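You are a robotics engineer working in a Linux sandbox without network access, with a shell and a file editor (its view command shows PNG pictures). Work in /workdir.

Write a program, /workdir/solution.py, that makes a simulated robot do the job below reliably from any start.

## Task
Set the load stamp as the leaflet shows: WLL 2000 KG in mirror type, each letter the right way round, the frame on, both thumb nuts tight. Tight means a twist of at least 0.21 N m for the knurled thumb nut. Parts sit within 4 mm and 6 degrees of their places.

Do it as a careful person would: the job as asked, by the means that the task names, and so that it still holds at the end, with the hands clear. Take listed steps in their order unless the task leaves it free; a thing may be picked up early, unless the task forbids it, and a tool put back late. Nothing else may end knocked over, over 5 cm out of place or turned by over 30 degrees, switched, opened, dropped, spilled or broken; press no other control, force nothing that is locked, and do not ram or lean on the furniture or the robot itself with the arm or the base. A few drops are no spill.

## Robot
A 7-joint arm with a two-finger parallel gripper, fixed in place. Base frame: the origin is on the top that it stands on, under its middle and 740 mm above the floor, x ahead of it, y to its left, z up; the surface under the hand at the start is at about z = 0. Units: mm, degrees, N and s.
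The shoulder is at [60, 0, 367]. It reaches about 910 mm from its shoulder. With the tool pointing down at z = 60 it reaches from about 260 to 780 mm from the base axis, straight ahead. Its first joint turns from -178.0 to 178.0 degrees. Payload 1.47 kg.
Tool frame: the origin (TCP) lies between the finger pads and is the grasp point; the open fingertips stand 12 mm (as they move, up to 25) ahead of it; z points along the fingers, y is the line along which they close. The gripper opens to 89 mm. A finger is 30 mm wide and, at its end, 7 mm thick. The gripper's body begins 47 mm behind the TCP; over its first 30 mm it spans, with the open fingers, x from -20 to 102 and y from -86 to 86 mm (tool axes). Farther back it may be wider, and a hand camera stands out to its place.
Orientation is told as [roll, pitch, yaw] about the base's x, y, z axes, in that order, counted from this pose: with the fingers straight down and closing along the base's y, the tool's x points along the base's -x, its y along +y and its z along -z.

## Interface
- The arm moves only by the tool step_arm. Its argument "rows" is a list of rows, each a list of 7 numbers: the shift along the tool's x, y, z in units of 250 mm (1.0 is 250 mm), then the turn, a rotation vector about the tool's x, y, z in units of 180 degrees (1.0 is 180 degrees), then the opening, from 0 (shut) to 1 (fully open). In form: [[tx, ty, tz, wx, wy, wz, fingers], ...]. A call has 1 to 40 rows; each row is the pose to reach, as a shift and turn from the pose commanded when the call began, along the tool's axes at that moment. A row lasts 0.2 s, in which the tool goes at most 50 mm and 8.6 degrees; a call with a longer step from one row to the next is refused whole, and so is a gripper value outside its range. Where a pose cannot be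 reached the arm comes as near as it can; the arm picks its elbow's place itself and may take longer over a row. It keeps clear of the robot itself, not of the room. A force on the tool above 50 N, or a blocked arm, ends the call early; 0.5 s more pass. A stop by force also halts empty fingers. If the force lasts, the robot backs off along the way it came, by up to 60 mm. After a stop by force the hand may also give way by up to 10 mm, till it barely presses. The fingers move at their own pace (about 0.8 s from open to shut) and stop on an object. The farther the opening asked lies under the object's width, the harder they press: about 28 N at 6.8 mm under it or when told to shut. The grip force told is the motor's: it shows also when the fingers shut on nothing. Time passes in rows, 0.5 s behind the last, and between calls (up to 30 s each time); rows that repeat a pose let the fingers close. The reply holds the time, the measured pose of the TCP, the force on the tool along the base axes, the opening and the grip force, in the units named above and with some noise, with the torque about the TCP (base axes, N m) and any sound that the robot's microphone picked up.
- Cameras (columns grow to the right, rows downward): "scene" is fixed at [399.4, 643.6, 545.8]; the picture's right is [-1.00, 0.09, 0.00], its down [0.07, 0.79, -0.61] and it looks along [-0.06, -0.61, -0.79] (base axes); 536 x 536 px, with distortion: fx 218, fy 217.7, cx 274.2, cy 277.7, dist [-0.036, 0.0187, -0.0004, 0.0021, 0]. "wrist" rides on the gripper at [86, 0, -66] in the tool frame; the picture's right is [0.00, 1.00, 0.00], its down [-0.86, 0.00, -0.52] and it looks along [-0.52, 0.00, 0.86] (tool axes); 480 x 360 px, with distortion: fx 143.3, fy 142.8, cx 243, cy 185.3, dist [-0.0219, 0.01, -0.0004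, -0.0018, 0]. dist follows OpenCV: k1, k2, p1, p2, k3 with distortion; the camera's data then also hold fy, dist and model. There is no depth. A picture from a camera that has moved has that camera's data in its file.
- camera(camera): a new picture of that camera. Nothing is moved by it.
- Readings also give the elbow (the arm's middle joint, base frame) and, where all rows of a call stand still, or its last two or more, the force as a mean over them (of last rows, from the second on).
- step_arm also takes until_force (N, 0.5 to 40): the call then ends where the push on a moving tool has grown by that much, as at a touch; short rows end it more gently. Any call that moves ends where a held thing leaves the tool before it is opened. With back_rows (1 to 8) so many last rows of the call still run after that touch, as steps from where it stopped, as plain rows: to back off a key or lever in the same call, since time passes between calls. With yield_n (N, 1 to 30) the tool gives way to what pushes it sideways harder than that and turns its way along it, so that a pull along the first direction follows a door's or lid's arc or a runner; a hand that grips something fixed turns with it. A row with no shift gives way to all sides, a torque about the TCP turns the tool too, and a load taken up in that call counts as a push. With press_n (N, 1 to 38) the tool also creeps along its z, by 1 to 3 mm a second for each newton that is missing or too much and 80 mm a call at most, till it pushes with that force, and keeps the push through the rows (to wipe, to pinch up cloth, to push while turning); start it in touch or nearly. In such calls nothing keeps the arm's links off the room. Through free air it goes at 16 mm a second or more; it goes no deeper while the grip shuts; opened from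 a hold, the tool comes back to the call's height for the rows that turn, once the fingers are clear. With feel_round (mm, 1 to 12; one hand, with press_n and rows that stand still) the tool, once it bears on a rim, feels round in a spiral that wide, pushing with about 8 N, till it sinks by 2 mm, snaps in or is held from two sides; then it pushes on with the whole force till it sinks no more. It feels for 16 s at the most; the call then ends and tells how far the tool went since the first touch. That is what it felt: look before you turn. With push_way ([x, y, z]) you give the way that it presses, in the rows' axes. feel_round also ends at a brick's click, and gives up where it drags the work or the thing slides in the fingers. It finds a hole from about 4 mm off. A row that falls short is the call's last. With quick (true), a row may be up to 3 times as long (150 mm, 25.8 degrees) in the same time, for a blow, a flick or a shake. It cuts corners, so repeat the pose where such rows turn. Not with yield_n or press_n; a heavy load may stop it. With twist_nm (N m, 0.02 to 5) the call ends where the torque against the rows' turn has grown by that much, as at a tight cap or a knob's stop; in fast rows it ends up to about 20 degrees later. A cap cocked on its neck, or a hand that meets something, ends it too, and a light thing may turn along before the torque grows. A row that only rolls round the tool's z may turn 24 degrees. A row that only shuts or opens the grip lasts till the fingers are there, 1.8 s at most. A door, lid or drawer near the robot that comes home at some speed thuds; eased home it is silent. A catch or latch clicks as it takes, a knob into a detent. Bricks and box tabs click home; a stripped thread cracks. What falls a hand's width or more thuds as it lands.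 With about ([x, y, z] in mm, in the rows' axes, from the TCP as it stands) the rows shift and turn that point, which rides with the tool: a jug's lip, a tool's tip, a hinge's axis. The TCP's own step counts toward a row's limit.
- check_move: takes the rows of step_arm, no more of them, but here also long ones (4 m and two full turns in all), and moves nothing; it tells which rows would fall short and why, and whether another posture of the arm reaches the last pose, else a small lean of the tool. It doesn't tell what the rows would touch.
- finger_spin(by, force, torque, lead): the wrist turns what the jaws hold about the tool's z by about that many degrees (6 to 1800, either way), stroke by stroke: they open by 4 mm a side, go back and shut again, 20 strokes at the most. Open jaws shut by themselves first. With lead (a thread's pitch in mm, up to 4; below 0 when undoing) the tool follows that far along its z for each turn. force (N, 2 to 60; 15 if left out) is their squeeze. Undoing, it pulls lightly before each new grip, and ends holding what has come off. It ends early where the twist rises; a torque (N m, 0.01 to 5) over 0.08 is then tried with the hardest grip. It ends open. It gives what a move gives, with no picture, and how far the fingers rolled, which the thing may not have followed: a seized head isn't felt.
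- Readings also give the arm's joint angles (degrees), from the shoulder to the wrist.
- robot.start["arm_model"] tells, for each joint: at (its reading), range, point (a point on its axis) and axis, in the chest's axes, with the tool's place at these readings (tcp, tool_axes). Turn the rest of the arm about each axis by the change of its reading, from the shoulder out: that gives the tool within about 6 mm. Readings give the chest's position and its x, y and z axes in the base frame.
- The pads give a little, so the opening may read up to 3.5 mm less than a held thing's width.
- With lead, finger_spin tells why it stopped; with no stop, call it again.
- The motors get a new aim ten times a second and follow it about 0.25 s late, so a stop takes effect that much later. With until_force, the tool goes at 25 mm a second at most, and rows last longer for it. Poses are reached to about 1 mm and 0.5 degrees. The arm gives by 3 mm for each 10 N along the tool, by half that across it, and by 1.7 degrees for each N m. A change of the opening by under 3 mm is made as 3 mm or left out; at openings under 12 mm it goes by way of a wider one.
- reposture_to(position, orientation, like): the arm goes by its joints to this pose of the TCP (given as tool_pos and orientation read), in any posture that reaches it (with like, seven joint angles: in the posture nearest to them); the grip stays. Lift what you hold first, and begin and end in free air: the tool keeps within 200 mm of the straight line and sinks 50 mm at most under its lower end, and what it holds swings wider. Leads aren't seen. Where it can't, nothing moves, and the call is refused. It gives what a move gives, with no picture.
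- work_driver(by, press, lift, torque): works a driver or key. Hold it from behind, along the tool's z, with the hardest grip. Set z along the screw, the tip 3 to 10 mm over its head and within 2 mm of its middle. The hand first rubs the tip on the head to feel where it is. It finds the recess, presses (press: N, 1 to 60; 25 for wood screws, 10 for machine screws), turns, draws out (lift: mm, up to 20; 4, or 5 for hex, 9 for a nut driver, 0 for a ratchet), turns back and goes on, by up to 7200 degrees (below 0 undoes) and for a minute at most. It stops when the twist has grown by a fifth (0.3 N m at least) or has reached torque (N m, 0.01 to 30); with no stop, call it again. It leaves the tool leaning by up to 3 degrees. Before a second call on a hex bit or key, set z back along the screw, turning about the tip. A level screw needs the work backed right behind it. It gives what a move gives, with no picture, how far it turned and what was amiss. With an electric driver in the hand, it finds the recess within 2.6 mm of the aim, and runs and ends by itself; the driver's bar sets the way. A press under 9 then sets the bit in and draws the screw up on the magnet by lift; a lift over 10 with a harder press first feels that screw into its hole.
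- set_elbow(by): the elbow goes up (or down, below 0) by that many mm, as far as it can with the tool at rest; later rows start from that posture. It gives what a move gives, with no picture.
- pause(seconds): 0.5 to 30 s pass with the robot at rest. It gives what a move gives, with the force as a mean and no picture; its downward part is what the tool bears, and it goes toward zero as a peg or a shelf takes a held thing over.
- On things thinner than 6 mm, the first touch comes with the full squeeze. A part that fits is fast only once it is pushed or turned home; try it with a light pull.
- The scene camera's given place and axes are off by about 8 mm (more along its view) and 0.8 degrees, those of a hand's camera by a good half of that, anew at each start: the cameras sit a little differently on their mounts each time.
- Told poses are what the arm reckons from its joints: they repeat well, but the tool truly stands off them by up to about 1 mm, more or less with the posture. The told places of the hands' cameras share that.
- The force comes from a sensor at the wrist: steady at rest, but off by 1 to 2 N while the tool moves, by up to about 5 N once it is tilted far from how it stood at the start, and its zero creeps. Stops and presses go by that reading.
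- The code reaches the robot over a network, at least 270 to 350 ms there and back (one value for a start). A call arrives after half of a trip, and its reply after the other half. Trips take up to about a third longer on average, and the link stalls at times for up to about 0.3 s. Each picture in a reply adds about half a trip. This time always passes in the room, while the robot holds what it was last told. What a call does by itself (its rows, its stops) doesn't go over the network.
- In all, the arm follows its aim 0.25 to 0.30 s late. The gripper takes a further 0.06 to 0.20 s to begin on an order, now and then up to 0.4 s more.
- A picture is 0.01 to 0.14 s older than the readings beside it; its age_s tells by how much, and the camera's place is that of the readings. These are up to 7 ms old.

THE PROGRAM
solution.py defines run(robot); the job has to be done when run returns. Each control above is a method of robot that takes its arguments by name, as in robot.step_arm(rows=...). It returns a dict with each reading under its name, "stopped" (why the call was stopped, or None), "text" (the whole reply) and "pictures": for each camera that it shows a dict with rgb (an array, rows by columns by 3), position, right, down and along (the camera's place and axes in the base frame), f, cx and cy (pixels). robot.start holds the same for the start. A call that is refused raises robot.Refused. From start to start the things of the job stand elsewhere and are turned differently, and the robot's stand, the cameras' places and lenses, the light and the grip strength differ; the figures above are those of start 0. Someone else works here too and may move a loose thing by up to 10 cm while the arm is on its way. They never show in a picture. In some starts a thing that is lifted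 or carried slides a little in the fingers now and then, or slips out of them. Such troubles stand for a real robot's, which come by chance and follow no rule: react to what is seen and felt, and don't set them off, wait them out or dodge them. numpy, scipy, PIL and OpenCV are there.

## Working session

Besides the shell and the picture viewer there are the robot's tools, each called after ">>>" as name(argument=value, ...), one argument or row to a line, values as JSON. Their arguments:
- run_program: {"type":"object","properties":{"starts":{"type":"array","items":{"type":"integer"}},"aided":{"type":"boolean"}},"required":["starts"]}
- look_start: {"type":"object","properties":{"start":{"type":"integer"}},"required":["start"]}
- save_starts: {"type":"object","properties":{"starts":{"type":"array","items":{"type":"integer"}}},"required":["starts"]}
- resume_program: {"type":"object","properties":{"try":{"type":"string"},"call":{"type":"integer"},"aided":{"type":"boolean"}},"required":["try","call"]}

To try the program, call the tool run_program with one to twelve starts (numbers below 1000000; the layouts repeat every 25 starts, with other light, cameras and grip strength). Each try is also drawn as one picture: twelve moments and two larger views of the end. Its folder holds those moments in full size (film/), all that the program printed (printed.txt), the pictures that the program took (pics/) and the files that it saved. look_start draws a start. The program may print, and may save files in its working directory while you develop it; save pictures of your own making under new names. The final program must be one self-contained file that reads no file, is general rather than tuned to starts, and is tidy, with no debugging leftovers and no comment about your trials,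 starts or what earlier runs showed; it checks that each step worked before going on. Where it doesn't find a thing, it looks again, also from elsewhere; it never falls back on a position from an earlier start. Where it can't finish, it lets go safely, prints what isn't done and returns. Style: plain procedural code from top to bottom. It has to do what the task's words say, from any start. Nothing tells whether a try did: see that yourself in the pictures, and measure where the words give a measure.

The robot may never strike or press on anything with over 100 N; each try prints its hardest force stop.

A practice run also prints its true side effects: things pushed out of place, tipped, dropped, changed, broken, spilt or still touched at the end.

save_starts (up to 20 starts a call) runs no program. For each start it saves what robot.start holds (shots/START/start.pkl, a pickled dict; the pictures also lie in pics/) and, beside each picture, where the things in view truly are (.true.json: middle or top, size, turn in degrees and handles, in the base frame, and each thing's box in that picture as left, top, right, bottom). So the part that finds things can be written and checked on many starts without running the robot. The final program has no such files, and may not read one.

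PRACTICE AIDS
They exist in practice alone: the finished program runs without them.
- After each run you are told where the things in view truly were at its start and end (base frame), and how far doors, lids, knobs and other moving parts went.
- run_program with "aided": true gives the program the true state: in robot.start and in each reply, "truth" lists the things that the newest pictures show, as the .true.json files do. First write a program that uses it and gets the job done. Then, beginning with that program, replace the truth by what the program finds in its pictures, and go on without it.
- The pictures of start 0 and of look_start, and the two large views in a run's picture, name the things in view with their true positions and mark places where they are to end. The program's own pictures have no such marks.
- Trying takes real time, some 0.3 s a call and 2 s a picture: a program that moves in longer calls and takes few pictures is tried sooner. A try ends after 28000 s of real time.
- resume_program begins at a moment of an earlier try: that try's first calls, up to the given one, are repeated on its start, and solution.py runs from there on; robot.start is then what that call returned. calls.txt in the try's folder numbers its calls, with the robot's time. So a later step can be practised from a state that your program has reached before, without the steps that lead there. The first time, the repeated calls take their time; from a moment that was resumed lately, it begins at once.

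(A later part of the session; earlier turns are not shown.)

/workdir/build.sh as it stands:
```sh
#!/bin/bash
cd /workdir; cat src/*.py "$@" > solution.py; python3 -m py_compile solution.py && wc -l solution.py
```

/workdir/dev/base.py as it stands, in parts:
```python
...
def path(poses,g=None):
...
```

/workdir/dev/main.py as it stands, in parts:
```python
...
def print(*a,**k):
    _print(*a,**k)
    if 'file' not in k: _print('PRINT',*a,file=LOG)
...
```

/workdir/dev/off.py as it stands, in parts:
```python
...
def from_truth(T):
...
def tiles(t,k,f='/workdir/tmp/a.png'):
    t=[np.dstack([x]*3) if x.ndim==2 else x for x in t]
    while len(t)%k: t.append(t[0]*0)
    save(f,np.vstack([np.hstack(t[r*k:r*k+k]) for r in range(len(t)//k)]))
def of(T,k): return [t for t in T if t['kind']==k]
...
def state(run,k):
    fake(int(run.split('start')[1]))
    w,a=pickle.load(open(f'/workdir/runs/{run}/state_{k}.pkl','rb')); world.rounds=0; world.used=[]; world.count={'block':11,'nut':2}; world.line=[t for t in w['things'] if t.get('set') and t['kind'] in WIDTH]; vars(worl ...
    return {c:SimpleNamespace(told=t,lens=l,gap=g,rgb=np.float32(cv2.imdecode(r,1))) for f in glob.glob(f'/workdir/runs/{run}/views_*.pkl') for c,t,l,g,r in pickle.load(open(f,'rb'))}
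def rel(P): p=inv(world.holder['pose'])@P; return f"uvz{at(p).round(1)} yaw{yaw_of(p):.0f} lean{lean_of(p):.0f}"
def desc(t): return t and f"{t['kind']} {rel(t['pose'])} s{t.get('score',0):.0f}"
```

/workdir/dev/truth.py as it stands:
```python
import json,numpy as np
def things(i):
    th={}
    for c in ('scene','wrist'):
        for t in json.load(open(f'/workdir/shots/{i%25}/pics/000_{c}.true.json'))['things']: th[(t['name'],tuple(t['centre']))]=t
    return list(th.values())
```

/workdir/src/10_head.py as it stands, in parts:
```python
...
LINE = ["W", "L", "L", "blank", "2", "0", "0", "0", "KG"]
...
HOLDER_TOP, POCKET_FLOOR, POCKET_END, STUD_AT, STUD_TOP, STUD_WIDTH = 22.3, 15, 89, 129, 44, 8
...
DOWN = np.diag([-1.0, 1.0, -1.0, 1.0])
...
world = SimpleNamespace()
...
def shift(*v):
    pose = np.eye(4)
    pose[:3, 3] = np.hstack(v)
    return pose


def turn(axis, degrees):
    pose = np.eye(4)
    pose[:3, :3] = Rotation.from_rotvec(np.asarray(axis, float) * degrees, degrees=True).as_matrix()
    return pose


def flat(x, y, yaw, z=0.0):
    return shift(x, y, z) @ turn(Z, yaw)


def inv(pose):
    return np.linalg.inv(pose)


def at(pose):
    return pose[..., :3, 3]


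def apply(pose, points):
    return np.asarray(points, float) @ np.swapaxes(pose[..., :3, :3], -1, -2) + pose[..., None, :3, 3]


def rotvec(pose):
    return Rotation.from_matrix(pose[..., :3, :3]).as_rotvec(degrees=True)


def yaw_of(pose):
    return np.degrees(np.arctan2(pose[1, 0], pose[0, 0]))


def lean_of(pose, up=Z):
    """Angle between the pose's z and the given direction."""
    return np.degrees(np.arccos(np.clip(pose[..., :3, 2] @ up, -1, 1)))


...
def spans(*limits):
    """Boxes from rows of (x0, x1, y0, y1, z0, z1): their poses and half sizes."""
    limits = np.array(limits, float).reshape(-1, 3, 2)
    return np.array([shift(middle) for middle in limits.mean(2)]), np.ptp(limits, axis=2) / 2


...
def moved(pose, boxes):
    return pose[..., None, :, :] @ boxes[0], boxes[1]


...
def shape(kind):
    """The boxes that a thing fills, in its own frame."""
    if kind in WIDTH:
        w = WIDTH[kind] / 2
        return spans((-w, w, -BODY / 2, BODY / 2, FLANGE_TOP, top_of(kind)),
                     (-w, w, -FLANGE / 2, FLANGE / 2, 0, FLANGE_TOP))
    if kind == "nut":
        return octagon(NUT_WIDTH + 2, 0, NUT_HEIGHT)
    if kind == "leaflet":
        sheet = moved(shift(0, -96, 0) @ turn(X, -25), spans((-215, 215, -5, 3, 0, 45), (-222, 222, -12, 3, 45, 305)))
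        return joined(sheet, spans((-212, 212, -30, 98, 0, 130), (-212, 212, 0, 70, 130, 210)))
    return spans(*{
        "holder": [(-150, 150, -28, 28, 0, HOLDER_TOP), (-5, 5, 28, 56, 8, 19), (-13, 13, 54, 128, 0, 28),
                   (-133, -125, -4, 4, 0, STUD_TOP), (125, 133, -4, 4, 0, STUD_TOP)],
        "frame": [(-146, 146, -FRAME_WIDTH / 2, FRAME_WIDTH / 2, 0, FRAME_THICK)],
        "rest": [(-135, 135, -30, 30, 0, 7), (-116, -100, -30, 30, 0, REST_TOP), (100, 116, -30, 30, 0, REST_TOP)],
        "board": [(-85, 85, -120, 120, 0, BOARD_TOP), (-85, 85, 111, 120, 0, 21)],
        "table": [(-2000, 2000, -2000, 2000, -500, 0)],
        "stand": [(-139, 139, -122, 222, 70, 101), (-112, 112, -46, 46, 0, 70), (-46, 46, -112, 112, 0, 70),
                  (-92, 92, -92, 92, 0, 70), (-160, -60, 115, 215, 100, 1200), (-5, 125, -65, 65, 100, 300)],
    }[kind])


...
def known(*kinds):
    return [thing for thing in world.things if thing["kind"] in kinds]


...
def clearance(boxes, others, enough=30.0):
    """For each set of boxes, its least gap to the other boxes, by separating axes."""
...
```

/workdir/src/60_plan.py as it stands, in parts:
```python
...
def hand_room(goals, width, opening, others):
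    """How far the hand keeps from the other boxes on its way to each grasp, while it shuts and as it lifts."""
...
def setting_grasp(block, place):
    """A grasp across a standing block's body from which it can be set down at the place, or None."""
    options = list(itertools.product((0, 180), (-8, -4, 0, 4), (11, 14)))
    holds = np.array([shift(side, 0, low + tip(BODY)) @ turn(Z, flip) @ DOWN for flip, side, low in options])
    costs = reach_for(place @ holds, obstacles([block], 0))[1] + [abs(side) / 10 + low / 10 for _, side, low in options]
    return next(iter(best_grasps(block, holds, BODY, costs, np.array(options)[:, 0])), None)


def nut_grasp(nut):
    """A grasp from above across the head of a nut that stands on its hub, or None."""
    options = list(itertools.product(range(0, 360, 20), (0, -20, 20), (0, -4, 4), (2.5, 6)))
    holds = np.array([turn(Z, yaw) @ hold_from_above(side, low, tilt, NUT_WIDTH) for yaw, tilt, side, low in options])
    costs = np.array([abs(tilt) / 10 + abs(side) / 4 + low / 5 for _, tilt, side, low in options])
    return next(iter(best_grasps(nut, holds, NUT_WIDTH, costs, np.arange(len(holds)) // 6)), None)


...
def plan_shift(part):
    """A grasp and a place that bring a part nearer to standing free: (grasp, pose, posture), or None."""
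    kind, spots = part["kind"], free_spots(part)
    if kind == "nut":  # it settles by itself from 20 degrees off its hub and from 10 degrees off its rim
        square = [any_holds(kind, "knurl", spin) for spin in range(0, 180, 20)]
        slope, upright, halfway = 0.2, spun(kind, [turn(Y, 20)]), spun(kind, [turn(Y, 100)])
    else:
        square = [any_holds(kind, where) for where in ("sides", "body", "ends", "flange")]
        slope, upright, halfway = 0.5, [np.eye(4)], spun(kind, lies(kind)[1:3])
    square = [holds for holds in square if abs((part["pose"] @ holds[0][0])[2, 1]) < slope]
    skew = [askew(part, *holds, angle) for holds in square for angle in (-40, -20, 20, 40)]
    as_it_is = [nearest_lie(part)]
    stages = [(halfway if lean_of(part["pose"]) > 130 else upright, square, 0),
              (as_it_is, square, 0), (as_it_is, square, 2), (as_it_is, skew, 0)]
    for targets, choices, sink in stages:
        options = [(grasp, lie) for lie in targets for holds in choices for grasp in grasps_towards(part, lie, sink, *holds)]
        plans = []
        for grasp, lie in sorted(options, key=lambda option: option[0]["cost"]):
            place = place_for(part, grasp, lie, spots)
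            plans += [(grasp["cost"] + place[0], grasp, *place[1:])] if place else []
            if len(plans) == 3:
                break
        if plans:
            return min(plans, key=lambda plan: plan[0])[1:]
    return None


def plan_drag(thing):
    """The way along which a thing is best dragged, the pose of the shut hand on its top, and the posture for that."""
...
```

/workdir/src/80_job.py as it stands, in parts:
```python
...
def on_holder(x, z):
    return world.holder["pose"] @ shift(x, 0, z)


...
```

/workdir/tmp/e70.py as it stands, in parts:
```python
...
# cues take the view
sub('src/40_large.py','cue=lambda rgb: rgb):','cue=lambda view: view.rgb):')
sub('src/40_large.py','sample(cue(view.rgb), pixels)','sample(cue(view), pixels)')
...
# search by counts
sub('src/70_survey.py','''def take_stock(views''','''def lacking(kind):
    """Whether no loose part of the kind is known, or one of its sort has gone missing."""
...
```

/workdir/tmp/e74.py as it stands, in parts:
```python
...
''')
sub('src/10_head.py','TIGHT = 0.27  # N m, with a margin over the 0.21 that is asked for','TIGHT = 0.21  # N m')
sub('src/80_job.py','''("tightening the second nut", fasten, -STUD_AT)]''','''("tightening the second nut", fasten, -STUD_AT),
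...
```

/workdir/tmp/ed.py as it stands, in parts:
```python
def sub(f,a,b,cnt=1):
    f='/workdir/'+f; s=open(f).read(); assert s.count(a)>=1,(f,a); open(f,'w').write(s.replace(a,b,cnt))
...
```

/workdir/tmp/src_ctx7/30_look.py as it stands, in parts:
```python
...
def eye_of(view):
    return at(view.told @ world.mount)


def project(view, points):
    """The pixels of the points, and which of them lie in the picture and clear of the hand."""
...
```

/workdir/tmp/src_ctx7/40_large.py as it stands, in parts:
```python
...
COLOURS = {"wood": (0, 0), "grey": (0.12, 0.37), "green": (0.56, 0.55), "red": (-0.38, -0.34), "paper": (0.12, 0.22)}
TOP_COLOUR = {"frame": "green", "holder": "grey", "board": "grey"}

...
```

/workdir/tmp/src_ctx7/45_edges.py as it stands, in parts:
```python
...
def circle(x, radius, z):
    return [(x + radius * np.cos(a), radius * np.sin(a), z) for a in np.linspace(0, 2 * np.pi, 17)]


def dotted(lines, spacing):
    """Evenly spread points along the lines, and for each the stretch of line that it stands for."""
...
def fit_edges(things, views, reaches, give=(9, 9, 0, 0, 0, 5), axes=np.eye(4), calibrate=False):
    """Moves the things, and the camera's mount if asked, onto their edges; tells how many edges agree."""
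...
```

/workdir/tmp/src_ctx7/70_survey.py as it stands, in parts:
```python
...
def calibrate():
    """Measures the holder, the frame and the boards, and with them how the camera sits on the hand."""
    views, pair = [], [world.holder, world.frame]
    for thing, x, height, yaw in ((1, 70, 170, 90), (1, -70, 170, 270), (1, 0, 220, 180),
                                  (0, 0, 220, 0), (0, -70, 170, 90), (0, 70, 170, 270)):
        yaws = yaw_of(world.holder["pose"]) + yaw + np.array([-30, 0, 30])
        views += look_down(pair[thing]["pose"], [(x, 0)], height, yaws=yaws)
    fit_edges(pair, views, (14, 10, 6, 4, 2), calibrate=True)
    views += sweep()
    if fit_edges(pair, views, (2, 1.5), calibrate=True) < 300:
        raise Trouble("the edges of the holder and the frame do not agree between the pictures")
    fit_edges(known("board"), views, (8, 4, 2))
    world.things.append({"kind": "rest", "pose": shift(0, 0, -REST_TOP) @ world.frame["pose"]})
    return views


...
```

```bash
cd /workdir && sed -n 1,112p src/45_edges.py; grep -n "camera" runs/030_start307/log.txt | head -30 | awk '{print $1}' | cut -d: -f2 | tr '\n' ' '; cat tmp/vw.py
```

```text
# ---------------------------------------------------------------- fitting edges

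# The outlines of the raised letters, as they look on the blocks.
GLYPHS = {
    "W": [[(-11.2, 9.1), (-5.2, -9), (-4.2, -9), (0, 2.6), (4.2, -9), (5.2, -9), (11.2, 9.1), (8, 9.1), (4.7, -0.8),
           (1.2, 9.1), (-1.2, 9.1), (-4.7, -0.8), (-8, 9.1)]],
    "L": [[(6.1, 9.2), (2, 9.2), (2, -5.5), (-6.1, -5.5), (-6.1, -9.1), (6.1, -9.1)]],
    "2": [[(6.4, 7.2), (0.6, 9.2), (-3.6, 7.6), (-5.7, 3.9), (-5.2, 0.9), (-0.7, -5.3), (-7, -5.3), (-7, -9.1),
           (7.2, -9.1), (0.8, -1.4), (-1.4, 2.3), (-0.9, 4.4), (1.6, 5.4), (6.4, 2.7)]],
    "0": [[(0, 9.2), (-3.8, 8), (-6.5, 4.9), (-7.7, 0), (-6.5, -4.9), (-3.8, -8), (0, -9.2), (3.8, -8), (6.5, -4.9),
           (7.7, 0), (6.5, 4.9), (3.8, 8)],
          [(0, 5.4), (2.3, 4), (3, 0), (2.3, -4), (0, -5.4), (-2.3, -4), (-3, 0), (-2.3, 4)]],
    "KG": [[(14.2, 9), (10.9, 9), (10.9, 2.8), (5.9, 9), (1.8, 9), (8.2, 0.3), (0.3, -9), (4.6, -9), (10.9, -2.1),
            (10.9, -9), (14.2, -9)],
           [(-8.8, 9.2), (-13.9, 7.5), (-13.9, 3.9), (-8.9, 5.6), (-5.6, 4.8), (-3.4, 2.2), (-3.4, -2.4), (-6.2, -5.2),
            (-10.8, -5.3), (-10.8, -2.8), (-8, -2.8), (-8, 0.5), (-14.2, 0.5), (-14.2, -7.4), (-8.2, -9.2), (-3.8, -7.9),
            (-1.2, -5), (0.1, 0), (-1.2, 4.9), (-3.8, 7.8)]],
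    "4": [[(-6, 9.3), (-6, 0), (-8.4, 0), (-8.4, -3.6), (-6, -3.6), (-6, -9.3), (-1.1, -9.3), (-1.1, -3.6), (8.3, -3.6),
           (8.3, -1.6), (-3.4, 9.3)], [(-1.1, 2.6), (1.4, 0), (-1.1, 0)]],
    "T": [[(-9.2, 9.3), (-9.2, 5.6), (-2.2, 5.6), (-2.2, -9.2), (2.2, -9.2), (2.2, 5.6), (9.2, 5.6), (9.2, 9.3)]],
}


def oblong(half_x, half_y, z):
    return [(-half_x, -half_y, z), (half_x, -half_y, z), (half_x, half_y, z), (-half_x, half_y, z), (-half_x, -half_y, z)]


def circle(x, radius, z):
    return [(x + radius * np.cos(a), radius * np.sin(a), z) for a in np.linspace(0, 2 * np.pi, 17)]


def dotted(lines, spacing):
    """Evenly spread points along the lines, and for each the stretch of line that it stands for."""
    points, ways = [], []
    for line in lines:
        for a, b in zip(np.array(line[:-1], float), np.array(line[1:], float)):
            count = max(1, round(length(b - a) / spacing))
            points += [a + (b - a) * (k + 0.5) / count for k in range(count)]
            ways += [(b - a) / count] * count
    return np.array(points), np.array(ways)


@functools.lru_cache(None)
def outline(kind):
    """The edges of a thing. Those round a coloured top face run anticlockwise."""
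    if kind == "frame":
        window = oblong(89.75, FRAME_WIDTH / 2 - RAIL, FRAME_THICK)[::-1]
        holes = [circle(x, 4.45, FRAME_THICK)[::-1] for x in (-STUD_AT, STUD_AT)]
        return dotted([oblong(146, FRAME_WIDTH / 2, FRAME_THICK), window, *holes], 5)
    if kind == "holder":
        return dotted([oblong(149.2, 27, HOLDER_TOP)], 5)
    if kind == "board":
        return dotted([[(-85, 105, BOARD_TOP), (-85, -120, BOARD_TOP), (85, -120, BOARD_TOP), (85, 105, BOARD_TOP)]], 6)
    if kind == "nut":
        rims = [(NUT_WIDTH, NUT_HEIGHT), (NUT_WIDTH, HUB_HEIGHT), (HUB_WIDTH, HUB_HEIGHT), (HUB_WIDTH, 0)]
        return dotted([circle(0, width / 2, z) for width, z in [*rims, (STUD_WIDTH, 0), (STUD_WIDTH, NUT_HEIGHT)]], 3)
    w, top = WIDTH[kind] / 2, min(top_of(kind), BODY_TOP)
    side = np.array([(-FLANGE / 2, 0), (FLANGE / 2, 0), (FLANGE / 2, FLANGE_TOP), (BODY / 2, FLANGE_TOP), (BODY / 2, top),
                     (-BODY / 2, top), (-BODY / 2, FLANGE_TOP), (-FLANGE / 2, FLANGE_TOP), (-FLANGE / 2, 0)])
    lines = [[(x, y, z) for y, z in side] for x in (-w, w)] + [[(-w, y, z), (w, y, z)] for y, z in side[:-1]]
    lines += [[(x, -BODY / 2, FLANGE_TOP), (x, BODY / 2, FLANGE_TOP)] for x in (-w, w)]
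    letters = [[(x, y, FACE) for x, y in [*ring, ring[0]]] for ring in GLYPHS.get(kind, [])]
    return dotted(lines + letters, 3)


@functools.lru_cache(None)
def solid(kind):
    """The boxes by which a part hides its own edges."""
    if kind == "nut":
        return joined(octagon(NUT_WIDTH, HUB_HEIGHT, NUT_HEIGHT), octagon(HUB_WIDTH, 0, NUT_HEIGHT))
    w, top = WIDTH[kind] / 2, min(top_of(kind), BODY_TOP)
    return spans((-w, w, -BODY / 2, BODY / 2, 0, top), (-w, w, -FLANGE / 2, FLANGE / 2, 0, FLANGE_TOP))


def find_edges(view, thing, reach, others):
    """Seeks the thing's edges within reach pixels: which were found, their pixels and their normals."""
    points, ways = outline(thing["kind"])
    points, ways = apply(thing["pose"], points), unit(ways) @ thing["pose"][:3, :3].T
    colour, sight = TOP_COLOUR.get(thing["kind"]), eye_of(view) - points
    pixels, seen = project(view, points)
    own = others if colour else joined(others, moved(thing["pose"], solid(thing["kind"])))
    seen &= ~hidden(points, eye_of(view), own) & (length(sight) < 400) & (unit(sight)[:, 2] > 0.4)
    if colour and reach < 4:
        seen &= (np.cross(ways, thing["pose"][:3, 2]) * unit(sight)).sum(1) < 0.15 * (thing["kind"] == "frame")
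    if not seen.any():
        return np.zeros(0, int), pixels[:0], pixels[:0]
    which, pixels = np.flatnonzero(seen), pixels[seen]
    along = unit(project(view, points[seen] + 0.2 * ways[seen])[0] - pixels)
    normals, steps = along[:, ::-1] * [1, -1], np.arange(-reach - 3, reach + 3.1, 0.25)
    across = pixels[:, None] + steps[:, None] * normals[:, None]
    profile = np.mean([sample(view.rgb, across + k * along[:, None]) for k in (-1, 0, 1)], 0)
    if colour and reach >= 4:
        cue = likeness(profile, colour) if colour == "green" else chroma(profile) @ unit(np.array(COLOURS[colour]))
        slope = 4 * gaussian_filter1d(cue, 4, axis=1, order=1)
    else:
        slope = 4 * gaussian_filter1d(profile, 3, axis=1, order=1) / (gaussian_filter1d(profile, 12, axis=1) + 10)
        slope = length(slope - 0.6 * slope.mean(2, keepdims=True))
    peaks = (slope >= np.roll(slope, 1, 1)) & (slope > np.roll(slope, -1, 1)) & (abs(steps) <= reach)
    best, rows = (slope * peaks * np.exp(-0.5 * (steps / reach) ** 2)).argmax(1), np.arange(len(which))
    before, top, after = (slope[rows, best + k] for k in (-1, 0, 1))
    offset = steps[best] + 0.125 * (before - after) / np.minimum(before - 2 * top + after, -1e-9)
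    good = peaks[rows, best] & (top > 0.025)
    return which[good], (pixels + offset[:, None] * normals)[good], normals[good]


def nudged(pose, change, axes):
    """The pose, shifted along and turned about the given axes through its own origin."""
    pivot = shift(at(pose)) @ axes
    return pivot @ shift(change[:3]) @ turn(change[3:], 1) @ inv(pivot) @ pose


5 7 9 11 13 15 17 21 25 27 30 32 34 36 38 40 42 44 46 48 50 52 54 56 58 62 66 68 72 76 import sys,pickle,numpy as np,cv2
# usage: vw.py run call1 call2 ... (nearest views at/after these calls)
import glob
V=[v for f in glob.glob(f'/workdir/runs/{sys.argv[1]}/views_*.pkl') for v in pickle.load(open(f,'rb'))]
t=[]
for c in map(int,sys.argv[2:]):
    v=min(V,key=lambda v:abs(v[0]-c)); im=cv2.resize(cv2.imdecode(v[4],1)[:260],None,fx=1.4,fy=1.4,interpolation=cv2.INTER_CUBIC)[...,::-1].copy()
    cv2.putText(im,str(v[0]),(4,16),0,0.6,(0,255,255),1); t.append(im)
while len(t)%2: t.append(t[0]*0)
cv2.imwrite('/workdir/tmp/a.png',np.vstack([np.hstack(t[i:i+2]) for i in range(0,len(t),2)]))
```

```bash
cd /workdir && cat > tmp/t.py <<'E'
exec(open('/workdir/dev/off.py').read())
V=state('030_start307',1); world.attempt=0
T=from_truth(true_things(7)); L=of(T,'leaflet')[0]['pose']
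sheet=shift(0,-96,0)@turn(X,-25)
pts=apply(L@sheet,dotted([[(-210,0,292),(-210,0,0),(210,0,0),(210,0,292),(-210,0,292)]],12)[0])
H=world.holder['pose']; t=[]
for c in sorted(V)[:25]:
    e=apply(inv(H),[eye_of(V[c])])[0]
    if e[1]>80 and len(t)<6 and c>15:
        im=cv2.resize(V[c].rgb[:250],None,fx=1.4,fy=1.4); px,seen=project(V[c],pts)
        for p in px[seen]: cv2.circle(im,tuple(np.int32((p+.5)*1.4)),1,(255,0,255),-1)
        t.append(im); print(c,e.round())
tiles(t,2)
E
python3 tmp/t.py
```

```text
17 [-202.   89.  395.]
21 [196.  96. 395.]
40 [-372.  146.  256.]
42 [-127.  146.  256.]
52 [129. 150. 256.]
```

View /workdir/tmp/a.png

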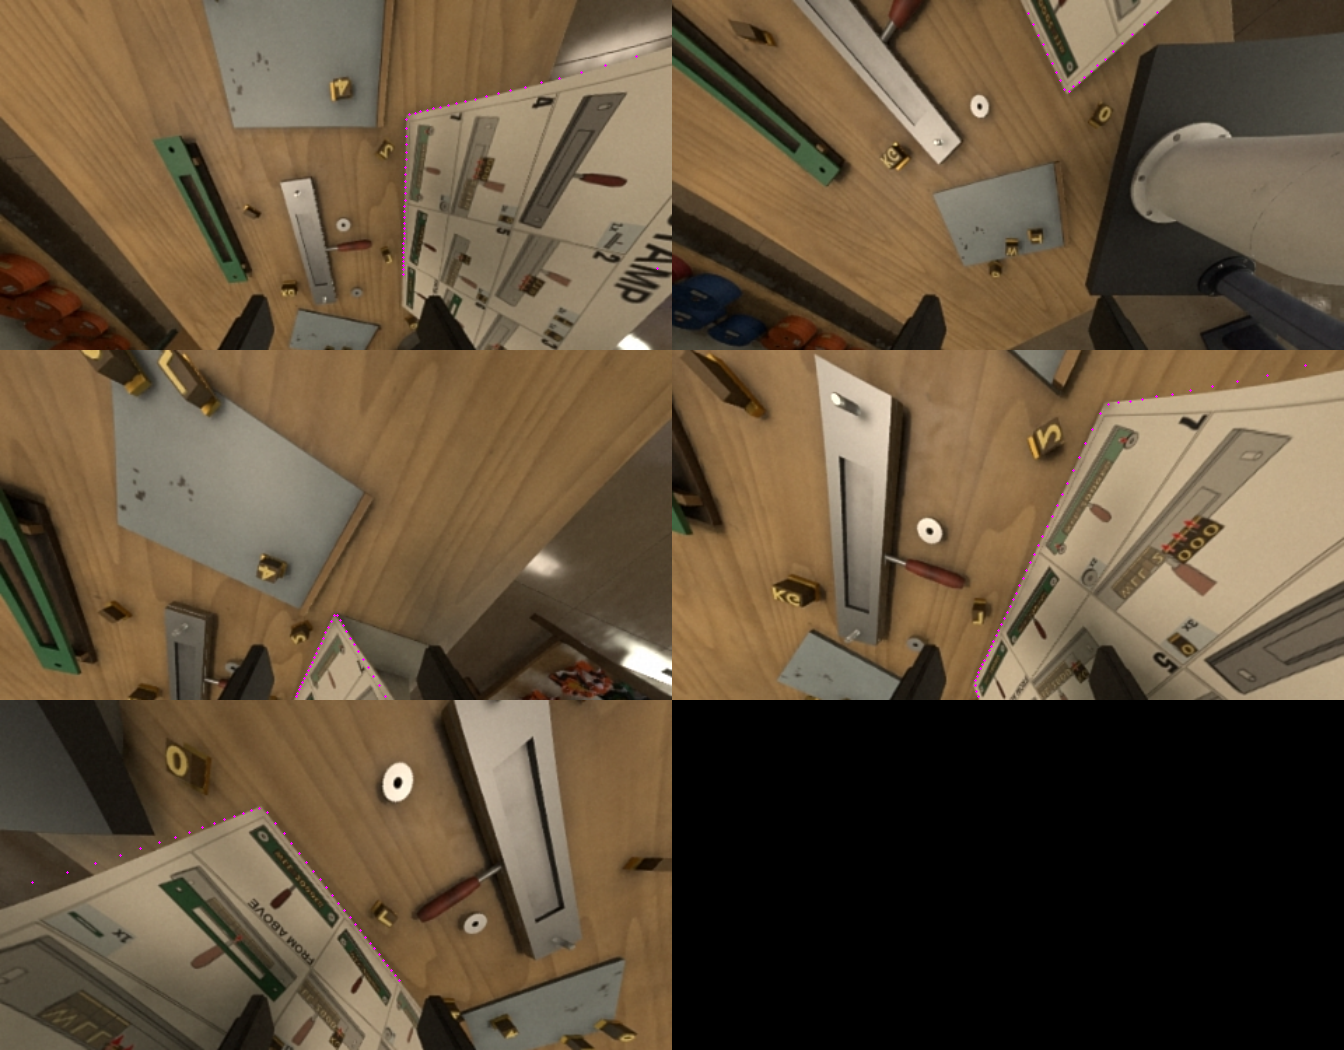

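```bash
cd /workdir && cat > tmp/t.py <<'E'
exec(open('/workdir/dev/off.py').read())
TOP_COLOUR['leaflet']='paper'
_o=outline
def outline(kind):
    if kind=='leaflet': return dotted([apply(shift(0,-96,0)@turn(X,-25),[(-210,0,150),(-210,0,0),(210,0,0),(210,0,150)])],8)
    return _o(kind)
import os
for run in ['030_start307','030_start305','029_start202','030_start312','030_start316','030_start314']:
    V=state(run,1); world.attempt=0; i=int(run.split('start')[1])
    L=of(from_truth(true_things(i%25)),'leaflet')[0]['pose']; H=world.holder['pose']
    vs=[V[c] for c in sorted(V)[:26] if eye_of(V[c])[2]>160]
    l=known('leaflet'); n=fit_edges(l,vs,(14,10,6,4,2),(9,9,3,5,0,3)); e=inv(L)@l[0]['pose']
    print(i,n,apply(e,[(0,-96,0)]).round(1),rotvec(e).round(1))
E
python3 tmp/t.py
```

```text
307 73 [[  0.3 -96.1   2.9]] [0.2 0.2 0.1]
305 49 [[  0.6 -96.    4.1]] [-0.1  0.1  0.1]
202 42 [[ -1.  -96.5   3.6]] [-1.   1.1 -0.3]
312 51 [[ -0.8 -93.1   3.5]] [ 0.  -0.3 -0.8]
316 50 [[ -0.3 -95.4   2.7]] [ 0.4  0.5 -0.3]
314 51 [[  0.1 -93.8   1.9]] [-0.5 -0.4 -0.4]
```

```bash
cd /workdir && cat > tmp/t.py <<'E'
exec(open('/workdir/dev/off.py').read())
V=state('030_start307',1); world.attempt=0
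T=from_truth(true_things(7)); L=of(T,'leaflet')[0]['pose']
H=world.holder['pose']; t=[]
for c in (17,40,42,52):
    im=cv2.resize(V[c].rgb[:250],None,fx=1.4,fy=1.4)
    for lean,col in ((25,(255,0,255)),(30,(0,255,255)),(35,(0,0,255))):
        pts=apply(L@shift(0,-96,3)@turn(X,-lean),dotted([[(-210,0,297),(-210,0,0)],[(210,0,0),(210,0,297),(-210,0,297)]],12)[0])
        px,seen=project(V[c],pts)
        for p in px[seen]: cv2.circle(im,tuple(np.int32((p+.5)*1.4)),1,col,-1)
    t.append(im)
tiles(t,2)
E
python3 tmp/t.py
```

```text
(no output)
```

View /workdir/tmp/a.png

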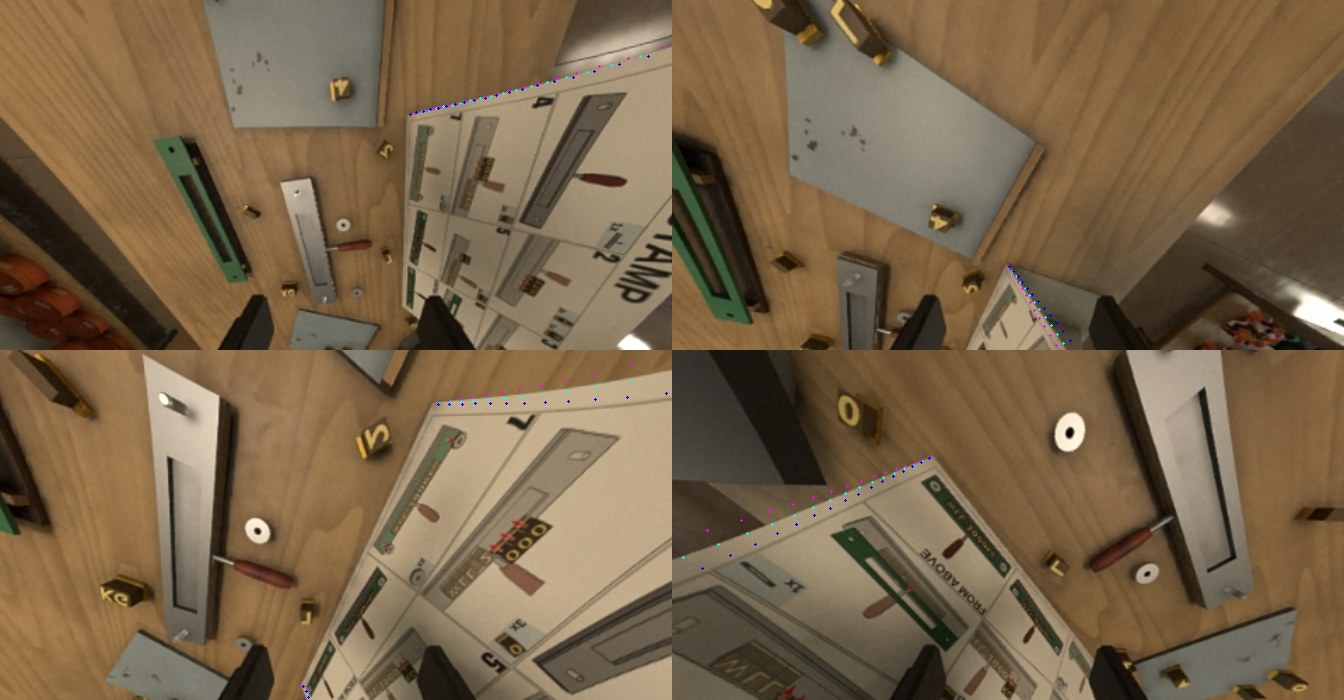

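```bash
cd /workdir && cat > tmp/e.py <<'E'
from ed import *
sub('src/10_head.py',"moved(shift(0, -96, 0) @ turn(X, -25), spans((-215, 215, -5, 3, 0, 45), (-222, 222, -12, 3, 45, 305)))","moved(leaflet_sheet(), spans((-214, 214, -5, 4, -3, 45), (-215, 215, -11, 5, 45, 303)))")
sub('src/10_head.py','''@functools.lru_cache(None)
def shape(''','''def leaflet_sheet():
    """The pose of the leaflet's leaning sheet, whose z runs up from the middle of its foot."""
    return shift(0, -96, 3) @ turn(X, -28)


@functools.lru_cache(None)
def shape(''')
sub('src/40_large.py','"board": "grey"}','"board": "grey", "leaflet": "paper"}')
sub('src/45_edges.py','''    if kind == "nut":
        rims''','''    if kind == "leaflet":
        return dotted([apply(leaflet_sheet(), [(-210, 0, 120), (-210, 0, 0), (210, 0, 0), (210, 0, 120)])], 8)
    if kind == "nut":
        rims''')
sub('src/70_survey.py','''    fit_edges(known("board"), views, (8, 4, 2))
''','''    fit_edges(known("board"), views, (8, 4, 2))
    fit_edges(known("leaflet"), views, (14, 10, 6, 4))
''')
E
(cd tmp && python3 e.py); cat > tmp/t.py <<'E'
exec(open('/workdir/dev/off.py').read())
import os
for run in sys.argv[1:]:
    run=os.path.basename(run)
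    V=state(run,1); world.attempt=0; i=int(run.split('start')[1])
    LL=of(from_truth(true_things(i%25)),'leaflet')[0]; L=LL['pose']; H=world.holder['pose']
    vs=[V[c] for c in sorted(V)[:27] if 160<eye_of(V[c])[2]<370]
    l=known('leaflet'); P0=l[0]['pose']; n=fit_edges(l,vs,(14,10,6,4)); e=inv(L if 'true' in LL else P0)@l[0]['pose']
    L=l[0]; out=[]
    for p in known(*set(LINE),'nut'):
        d=clearance(moved(p['pose'],shape(p['kind'])),moved(L['pose'],shape('leaflet')),200.)[0]
        if d>60: continue
        g=lean_of(p['pose'])<4 and (nut_grasp(p) if p['kind']=='nut' else setting_grasp(p,on_holder(0,POCKET_FLOOR)))
        s=None if g and g['cost']<9 else plan_shift(p)
        if not g: out.append(f"{p['kind']}@{d:.0f}:"+(f"s{s[0]['cost']:.1f}" if s else 'NONE'))
    print(i,'true' in LL,len(vs),n,(apply(e,[(0,-96,0)])[0,:2]+[0,96]).round(1),yaw_of(e).round(1),*out)
E
ls -d runs/029_* runs/030_* | OMP_NUM_THREADS=1 xargs -P4 -n6 python3 tmp/t.py | sort
```

```text
201 False 16 221 [2.5 3.3] -0.1
202 True 17 221 [-0.7 -2. ] 0.1
203 True 18 211 [-0.6 -0.4] -0.3
204 False 17 187 [3.3 6.2] 0.3 0@56:s1.1 L@54:s4.0
205 True 16 193 [0.7 0.4] 0.2 2@35:s0.7
206 False 13 158 [1.1 6.5] -0.4
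207 True 16 266 [ 1.1 -0.3] 0.1 0@37:NONE
220 False 17 174 [4.5 5. ] -0.0
221 False 17 186 [-6.2  7.6] -0.1
222 False 18 191 [ 4.4 -0.9] 0.7 0@37:s2.1
223 False 17 164 [ 8.9 -1.5] 0.8
224 True 16 124 [ 1.  -1.1] -0.3
305 True 16 181 [ 0.5 -0.4] 0.2 2@35:s0.7
307 True 16 257 [-0.1 -0.8] 0.1 0@37:s5.2
308 True 17 165 [-0.8 -0. ] 0.4
309 False 18 201 [-1.8  4.9] -1.8
310 False 17 210 [-4.8 -1.9] 0.1
311 False 17 191 [6.1 5.7] 0.7
312 True 16 174 [-0.3 -0.5] -0.4
313 True 17 184 [-0.8 -1.3] -0.2
314 True 17 163 [-0.6 -0. ] 0.2 0@32:s1.2
315 True 17 214 [ 1.1 -0.1] 0.3
316 True 16 192 [ 0.1 -0.7] 0.2 0@19:s1.5
317 True 17 185 [ 0.  -0.7] -0.1
```

```bash
cd /workdir && sed -i 's/(-214, 214, -5, 4, -3, 45), (-215, 215, -11, 5, 45, 303)/(-212, 212, -5, 4, -3, 45), (-212, 212, -9, 5, 45, 303)/' src/10_head.py && cat > tmp/t2.py <<'E'
exec(open('/workdir/dev/off.py').read())
for run in ('030_start307','029_start207'):
    V=state(run,1); world.attempt=0
    vs=[V[c] for c in sorted(V)[:27] if 160<eye_of(V[c])[2]<370]
    fit_edges(known('leaflet'),vs,(14,10,6,4))
    p=[p for p in known('0') if at(inv(world.holder['pose'])@p['pose'])[1]>200][0]; P=p['pose']; print(at(P))
    rng=np.random.default_rng(0)
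    for k in range(4):
        p['pose']=P@flat(*rng.normal(0,1.5,3)) if k else P
        s=plan_shift(p); print(desc(p), s and (round(s[0]['cost'],1),round(s[0]['width']),round(lean_of(p['pose']@s[0]['hold'],-Z))))
    w,h,j=plan_drag(p); print((w@world.holder['pose'][:3,:3]).round(),rel(h@DOWN),j)
E
python3 tmp/t2.py
```

```text
[152.5  -77.39   0.  ]
0 uvz[256.1 223.7   0. ] yaw27 lean0 s198 (np.float64(4.9), 34, 30)
0 uvz[256.4 223.6   0. ] yaw28 lean0 s198 (np.float64(5.1), 34, 30)
0 uvz[256.6 223.1   0. ] yaw27 lean0 s198 (np.float64(4.9), 34, 30)
0 uvz[257.2 225.9   0. ] yaw26 lean0 s198 (np.float64(5.4), 34, 30)Traceback (most recent call last):
  File "/workdir/tmp/t2.py", line 11, in <module>
    w,h,j=plan_drag(p); print((w@world.holder['pose'][:3,:3]).round(),rel(h@DOWN),j)
          ~~~~~~~~~^^^
  File "/workdir/src/60_plan.py", line 222, in plan_drag
    raise Trouble(f"the fingers cannot get at the {thing['kind']}")
Trouble: the fingers cannot get at the 0
```

```bash
cd /workdir && cat > tmp/t2.py <<'E'
exec(open('/workdir/dev/off.py').read())
for run in ('029_start207',):
    V=state(run,1); world.attempt=0
    vs=[V[c] for c in sorted(V)[:27] if 160<eye_of(V[c])[2]<370]
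    fit_edges(known('leaflet'),vs,(14,10,6,4))
    p=[p for p in known('0') if at(inv(world.holder['pose'])@p['pose'])[1]>200][0]; P=p['pose']; print(at(P),yaw_of(P),yaw_of(world.holder['pose']))
    rng=np.random.default_rng(0); L=known('leaflet')[0]; L0=L['pose']
    for k in range(6):
        p['pose']=P@flat(*rng.normal(0,1,3)) if k else P
        L['pose']=L0@flat(k,0,0)
        s=plan_shift(p); print(desc(p), s and (round(s[0]['cost'],1),round(s[0]['width']),round(lean_of(p['pose']@s[0]['hold'],-Z))))
        if s:
            g=(p['pose']@s[0]['hold'])[None]
            print('   z',g[0,:3,2].round(2),'y',g[0,:3,1].round(2),[hand_room(g,s[0]['width'],s[0]['opening'],o).round(1) for o in (shape('stand'),moved(L['pose'],shape('leaflet')),shape('table'))],s[0]['joints'].round())
E
python3 tmp/t2.py
```

```text
[151.49 -77.26   0.  ] 154.49123380189997 128.16315234532485
0 uvz[255.7 223.5   0. ] yaw26 lean0 s201 (np.float64(5.6), 34, 30)
   z [-0.46 -0.21 -0.87] y [ 0.41 -0.91 -0.  ] [array([4.6]), array([2.2]), array([3.])] [-18.  17.   1. 168. -48.  27.   8.]
0 uvz[255.9 223.5   0. ] yaw27 lean0 s201 (np.float64(5.6), 34, 30)
   z [-0.45 -0.21 -0.87] y [ 0.42 -0.91 -0.  ] [array([4.3]), array([4.6]), array([3.])] [-17.  17.   1. 168. -49.  26.   8.]
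0 uvz[256.1 223.1   0. ] yaw27 lean0 s201 (np.float64(5.6), 34, 30)
   z [-0.45 -0.21 -0.87] y [ 0.42 -0.91 -0.  ] [array([4.6]), array([3.8]), array([3.])] [-17.  17.   1. 168. -48.  26.   8.]
0 uvz[256.5 224.9   0. ] yaw26 lean0 s201 (np.float64(5.9), 34, 30)
   z [-0.46 -0.2  -0.87] y [ 0.4  -0.92 -0.  ] [array([3.4]), array([2.1]), array([3.])] [-18.  17.   1. 168. -48.  26.   9.]
0 uvz[254.9 222.4   0. ] yaw26 lean0 s201 None
0 uvz[253.7 222.3   0. ] yaw25 lean0 s201 None
```

```bash
cd /workdir && sed -i 's/for angle in (-40, -20, 20, 40)\]/for angle in (-45, -40, -30, -20, 20, 30, 40, 45)]/' src/60_plan.py && grep -n "skew = " src/60_plan.py && time python3 tmp/t2.py
```

```text
185:    skew = [askew(part, *holds, angle) for holds in square for angle in (-45, -40, -30, -20, 20, 30, 40, 45)]
[151.49 -77.26   0.  ] 154.49123380189997 128.16315234532485
0 uvz[255.7 223.5   0. ] yaw26 lean0 s201 (np.float64(5.0), 35, 30)
   z [-0.47 -0.17 -0.87] y [ 0.33 -0.94 -0.  ] [array([2.4]), array([1.8]), array([3.3])] [-17.  17.  -1. 168. -44.  26.   7.]
0 uvz[255.9 223.5   0. ] yaw27 lean0 s201 (np.float64(5.4), 35, 30)
   z [-0.47 -0.17 -0.87] y [ 0.34 -0.94 -0.  ] [array([3.1]), array([1.5]), array([5.])] [-17.  16.  -1. 169. -44.  26.   6.]
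0 uvz[256.1 223.1   0. ] yaw27 lean0 s201 (np.float64(5.6), 34, 30)
   z [-0.45 -0.21 -0.87] y [ 0.42 -0.91 -0.  ] [array([4.6]), array([3.8]), array([3.])] [-17.  17.   1. 168. -48.  26.   8.]
0 uvz[256.5 224.9   0. ] yaw26 lean0 s201 (np.float64(5.9), 34, 30)
   z [-0.46 -0.2  -0.87] y [ 0.4  -0.92 -0.  ] [array([3.4]), array([2.1]), array([3.])] [-18.  17.   1. 168. -48.  26.   9.]
0 uvz[254.9 222.4   0. ] yaw26 lean0 s201 (np.float64(5.1), 35, 60)
   z [-0.82 -0.29 -0.5 ] y [-0.33  0.94  0.  ] [array([1.9]), array([2.8]), array([3.7])] [ 39.  46. -30. 145.  10.  54. 154.]
0 uvz[253.7 222.3   0. ] yaw25 lean0 s201 (np.float64(5.5), 31, 30)
   z [-0.42 -0.27 -0.87] y [ 0.55 -0.84 -0.  ] [array([3.3]), array([6.3]), array([2.8])] [-11.  17.  -2. 169. -54.  26.   9.]
real	0m34.793s
user	0m33.228s
sys	0m1.731s
```

```bash
cd /workdir
cat dev/resume.txt; ./build.sh dev/log.py dev/main.py && python3 -m pyflakes solution.py | head; python3 -c "import ast;ast.parse(open('/workdir/solution.py').read())"; df -h /workdir | tail -1; du -sh runs
```

```text
1993 solution.py
/dev/vda        252G  5.5G   76G   7% /
4.0G	runs
python3.13: No module named pyflakes
```

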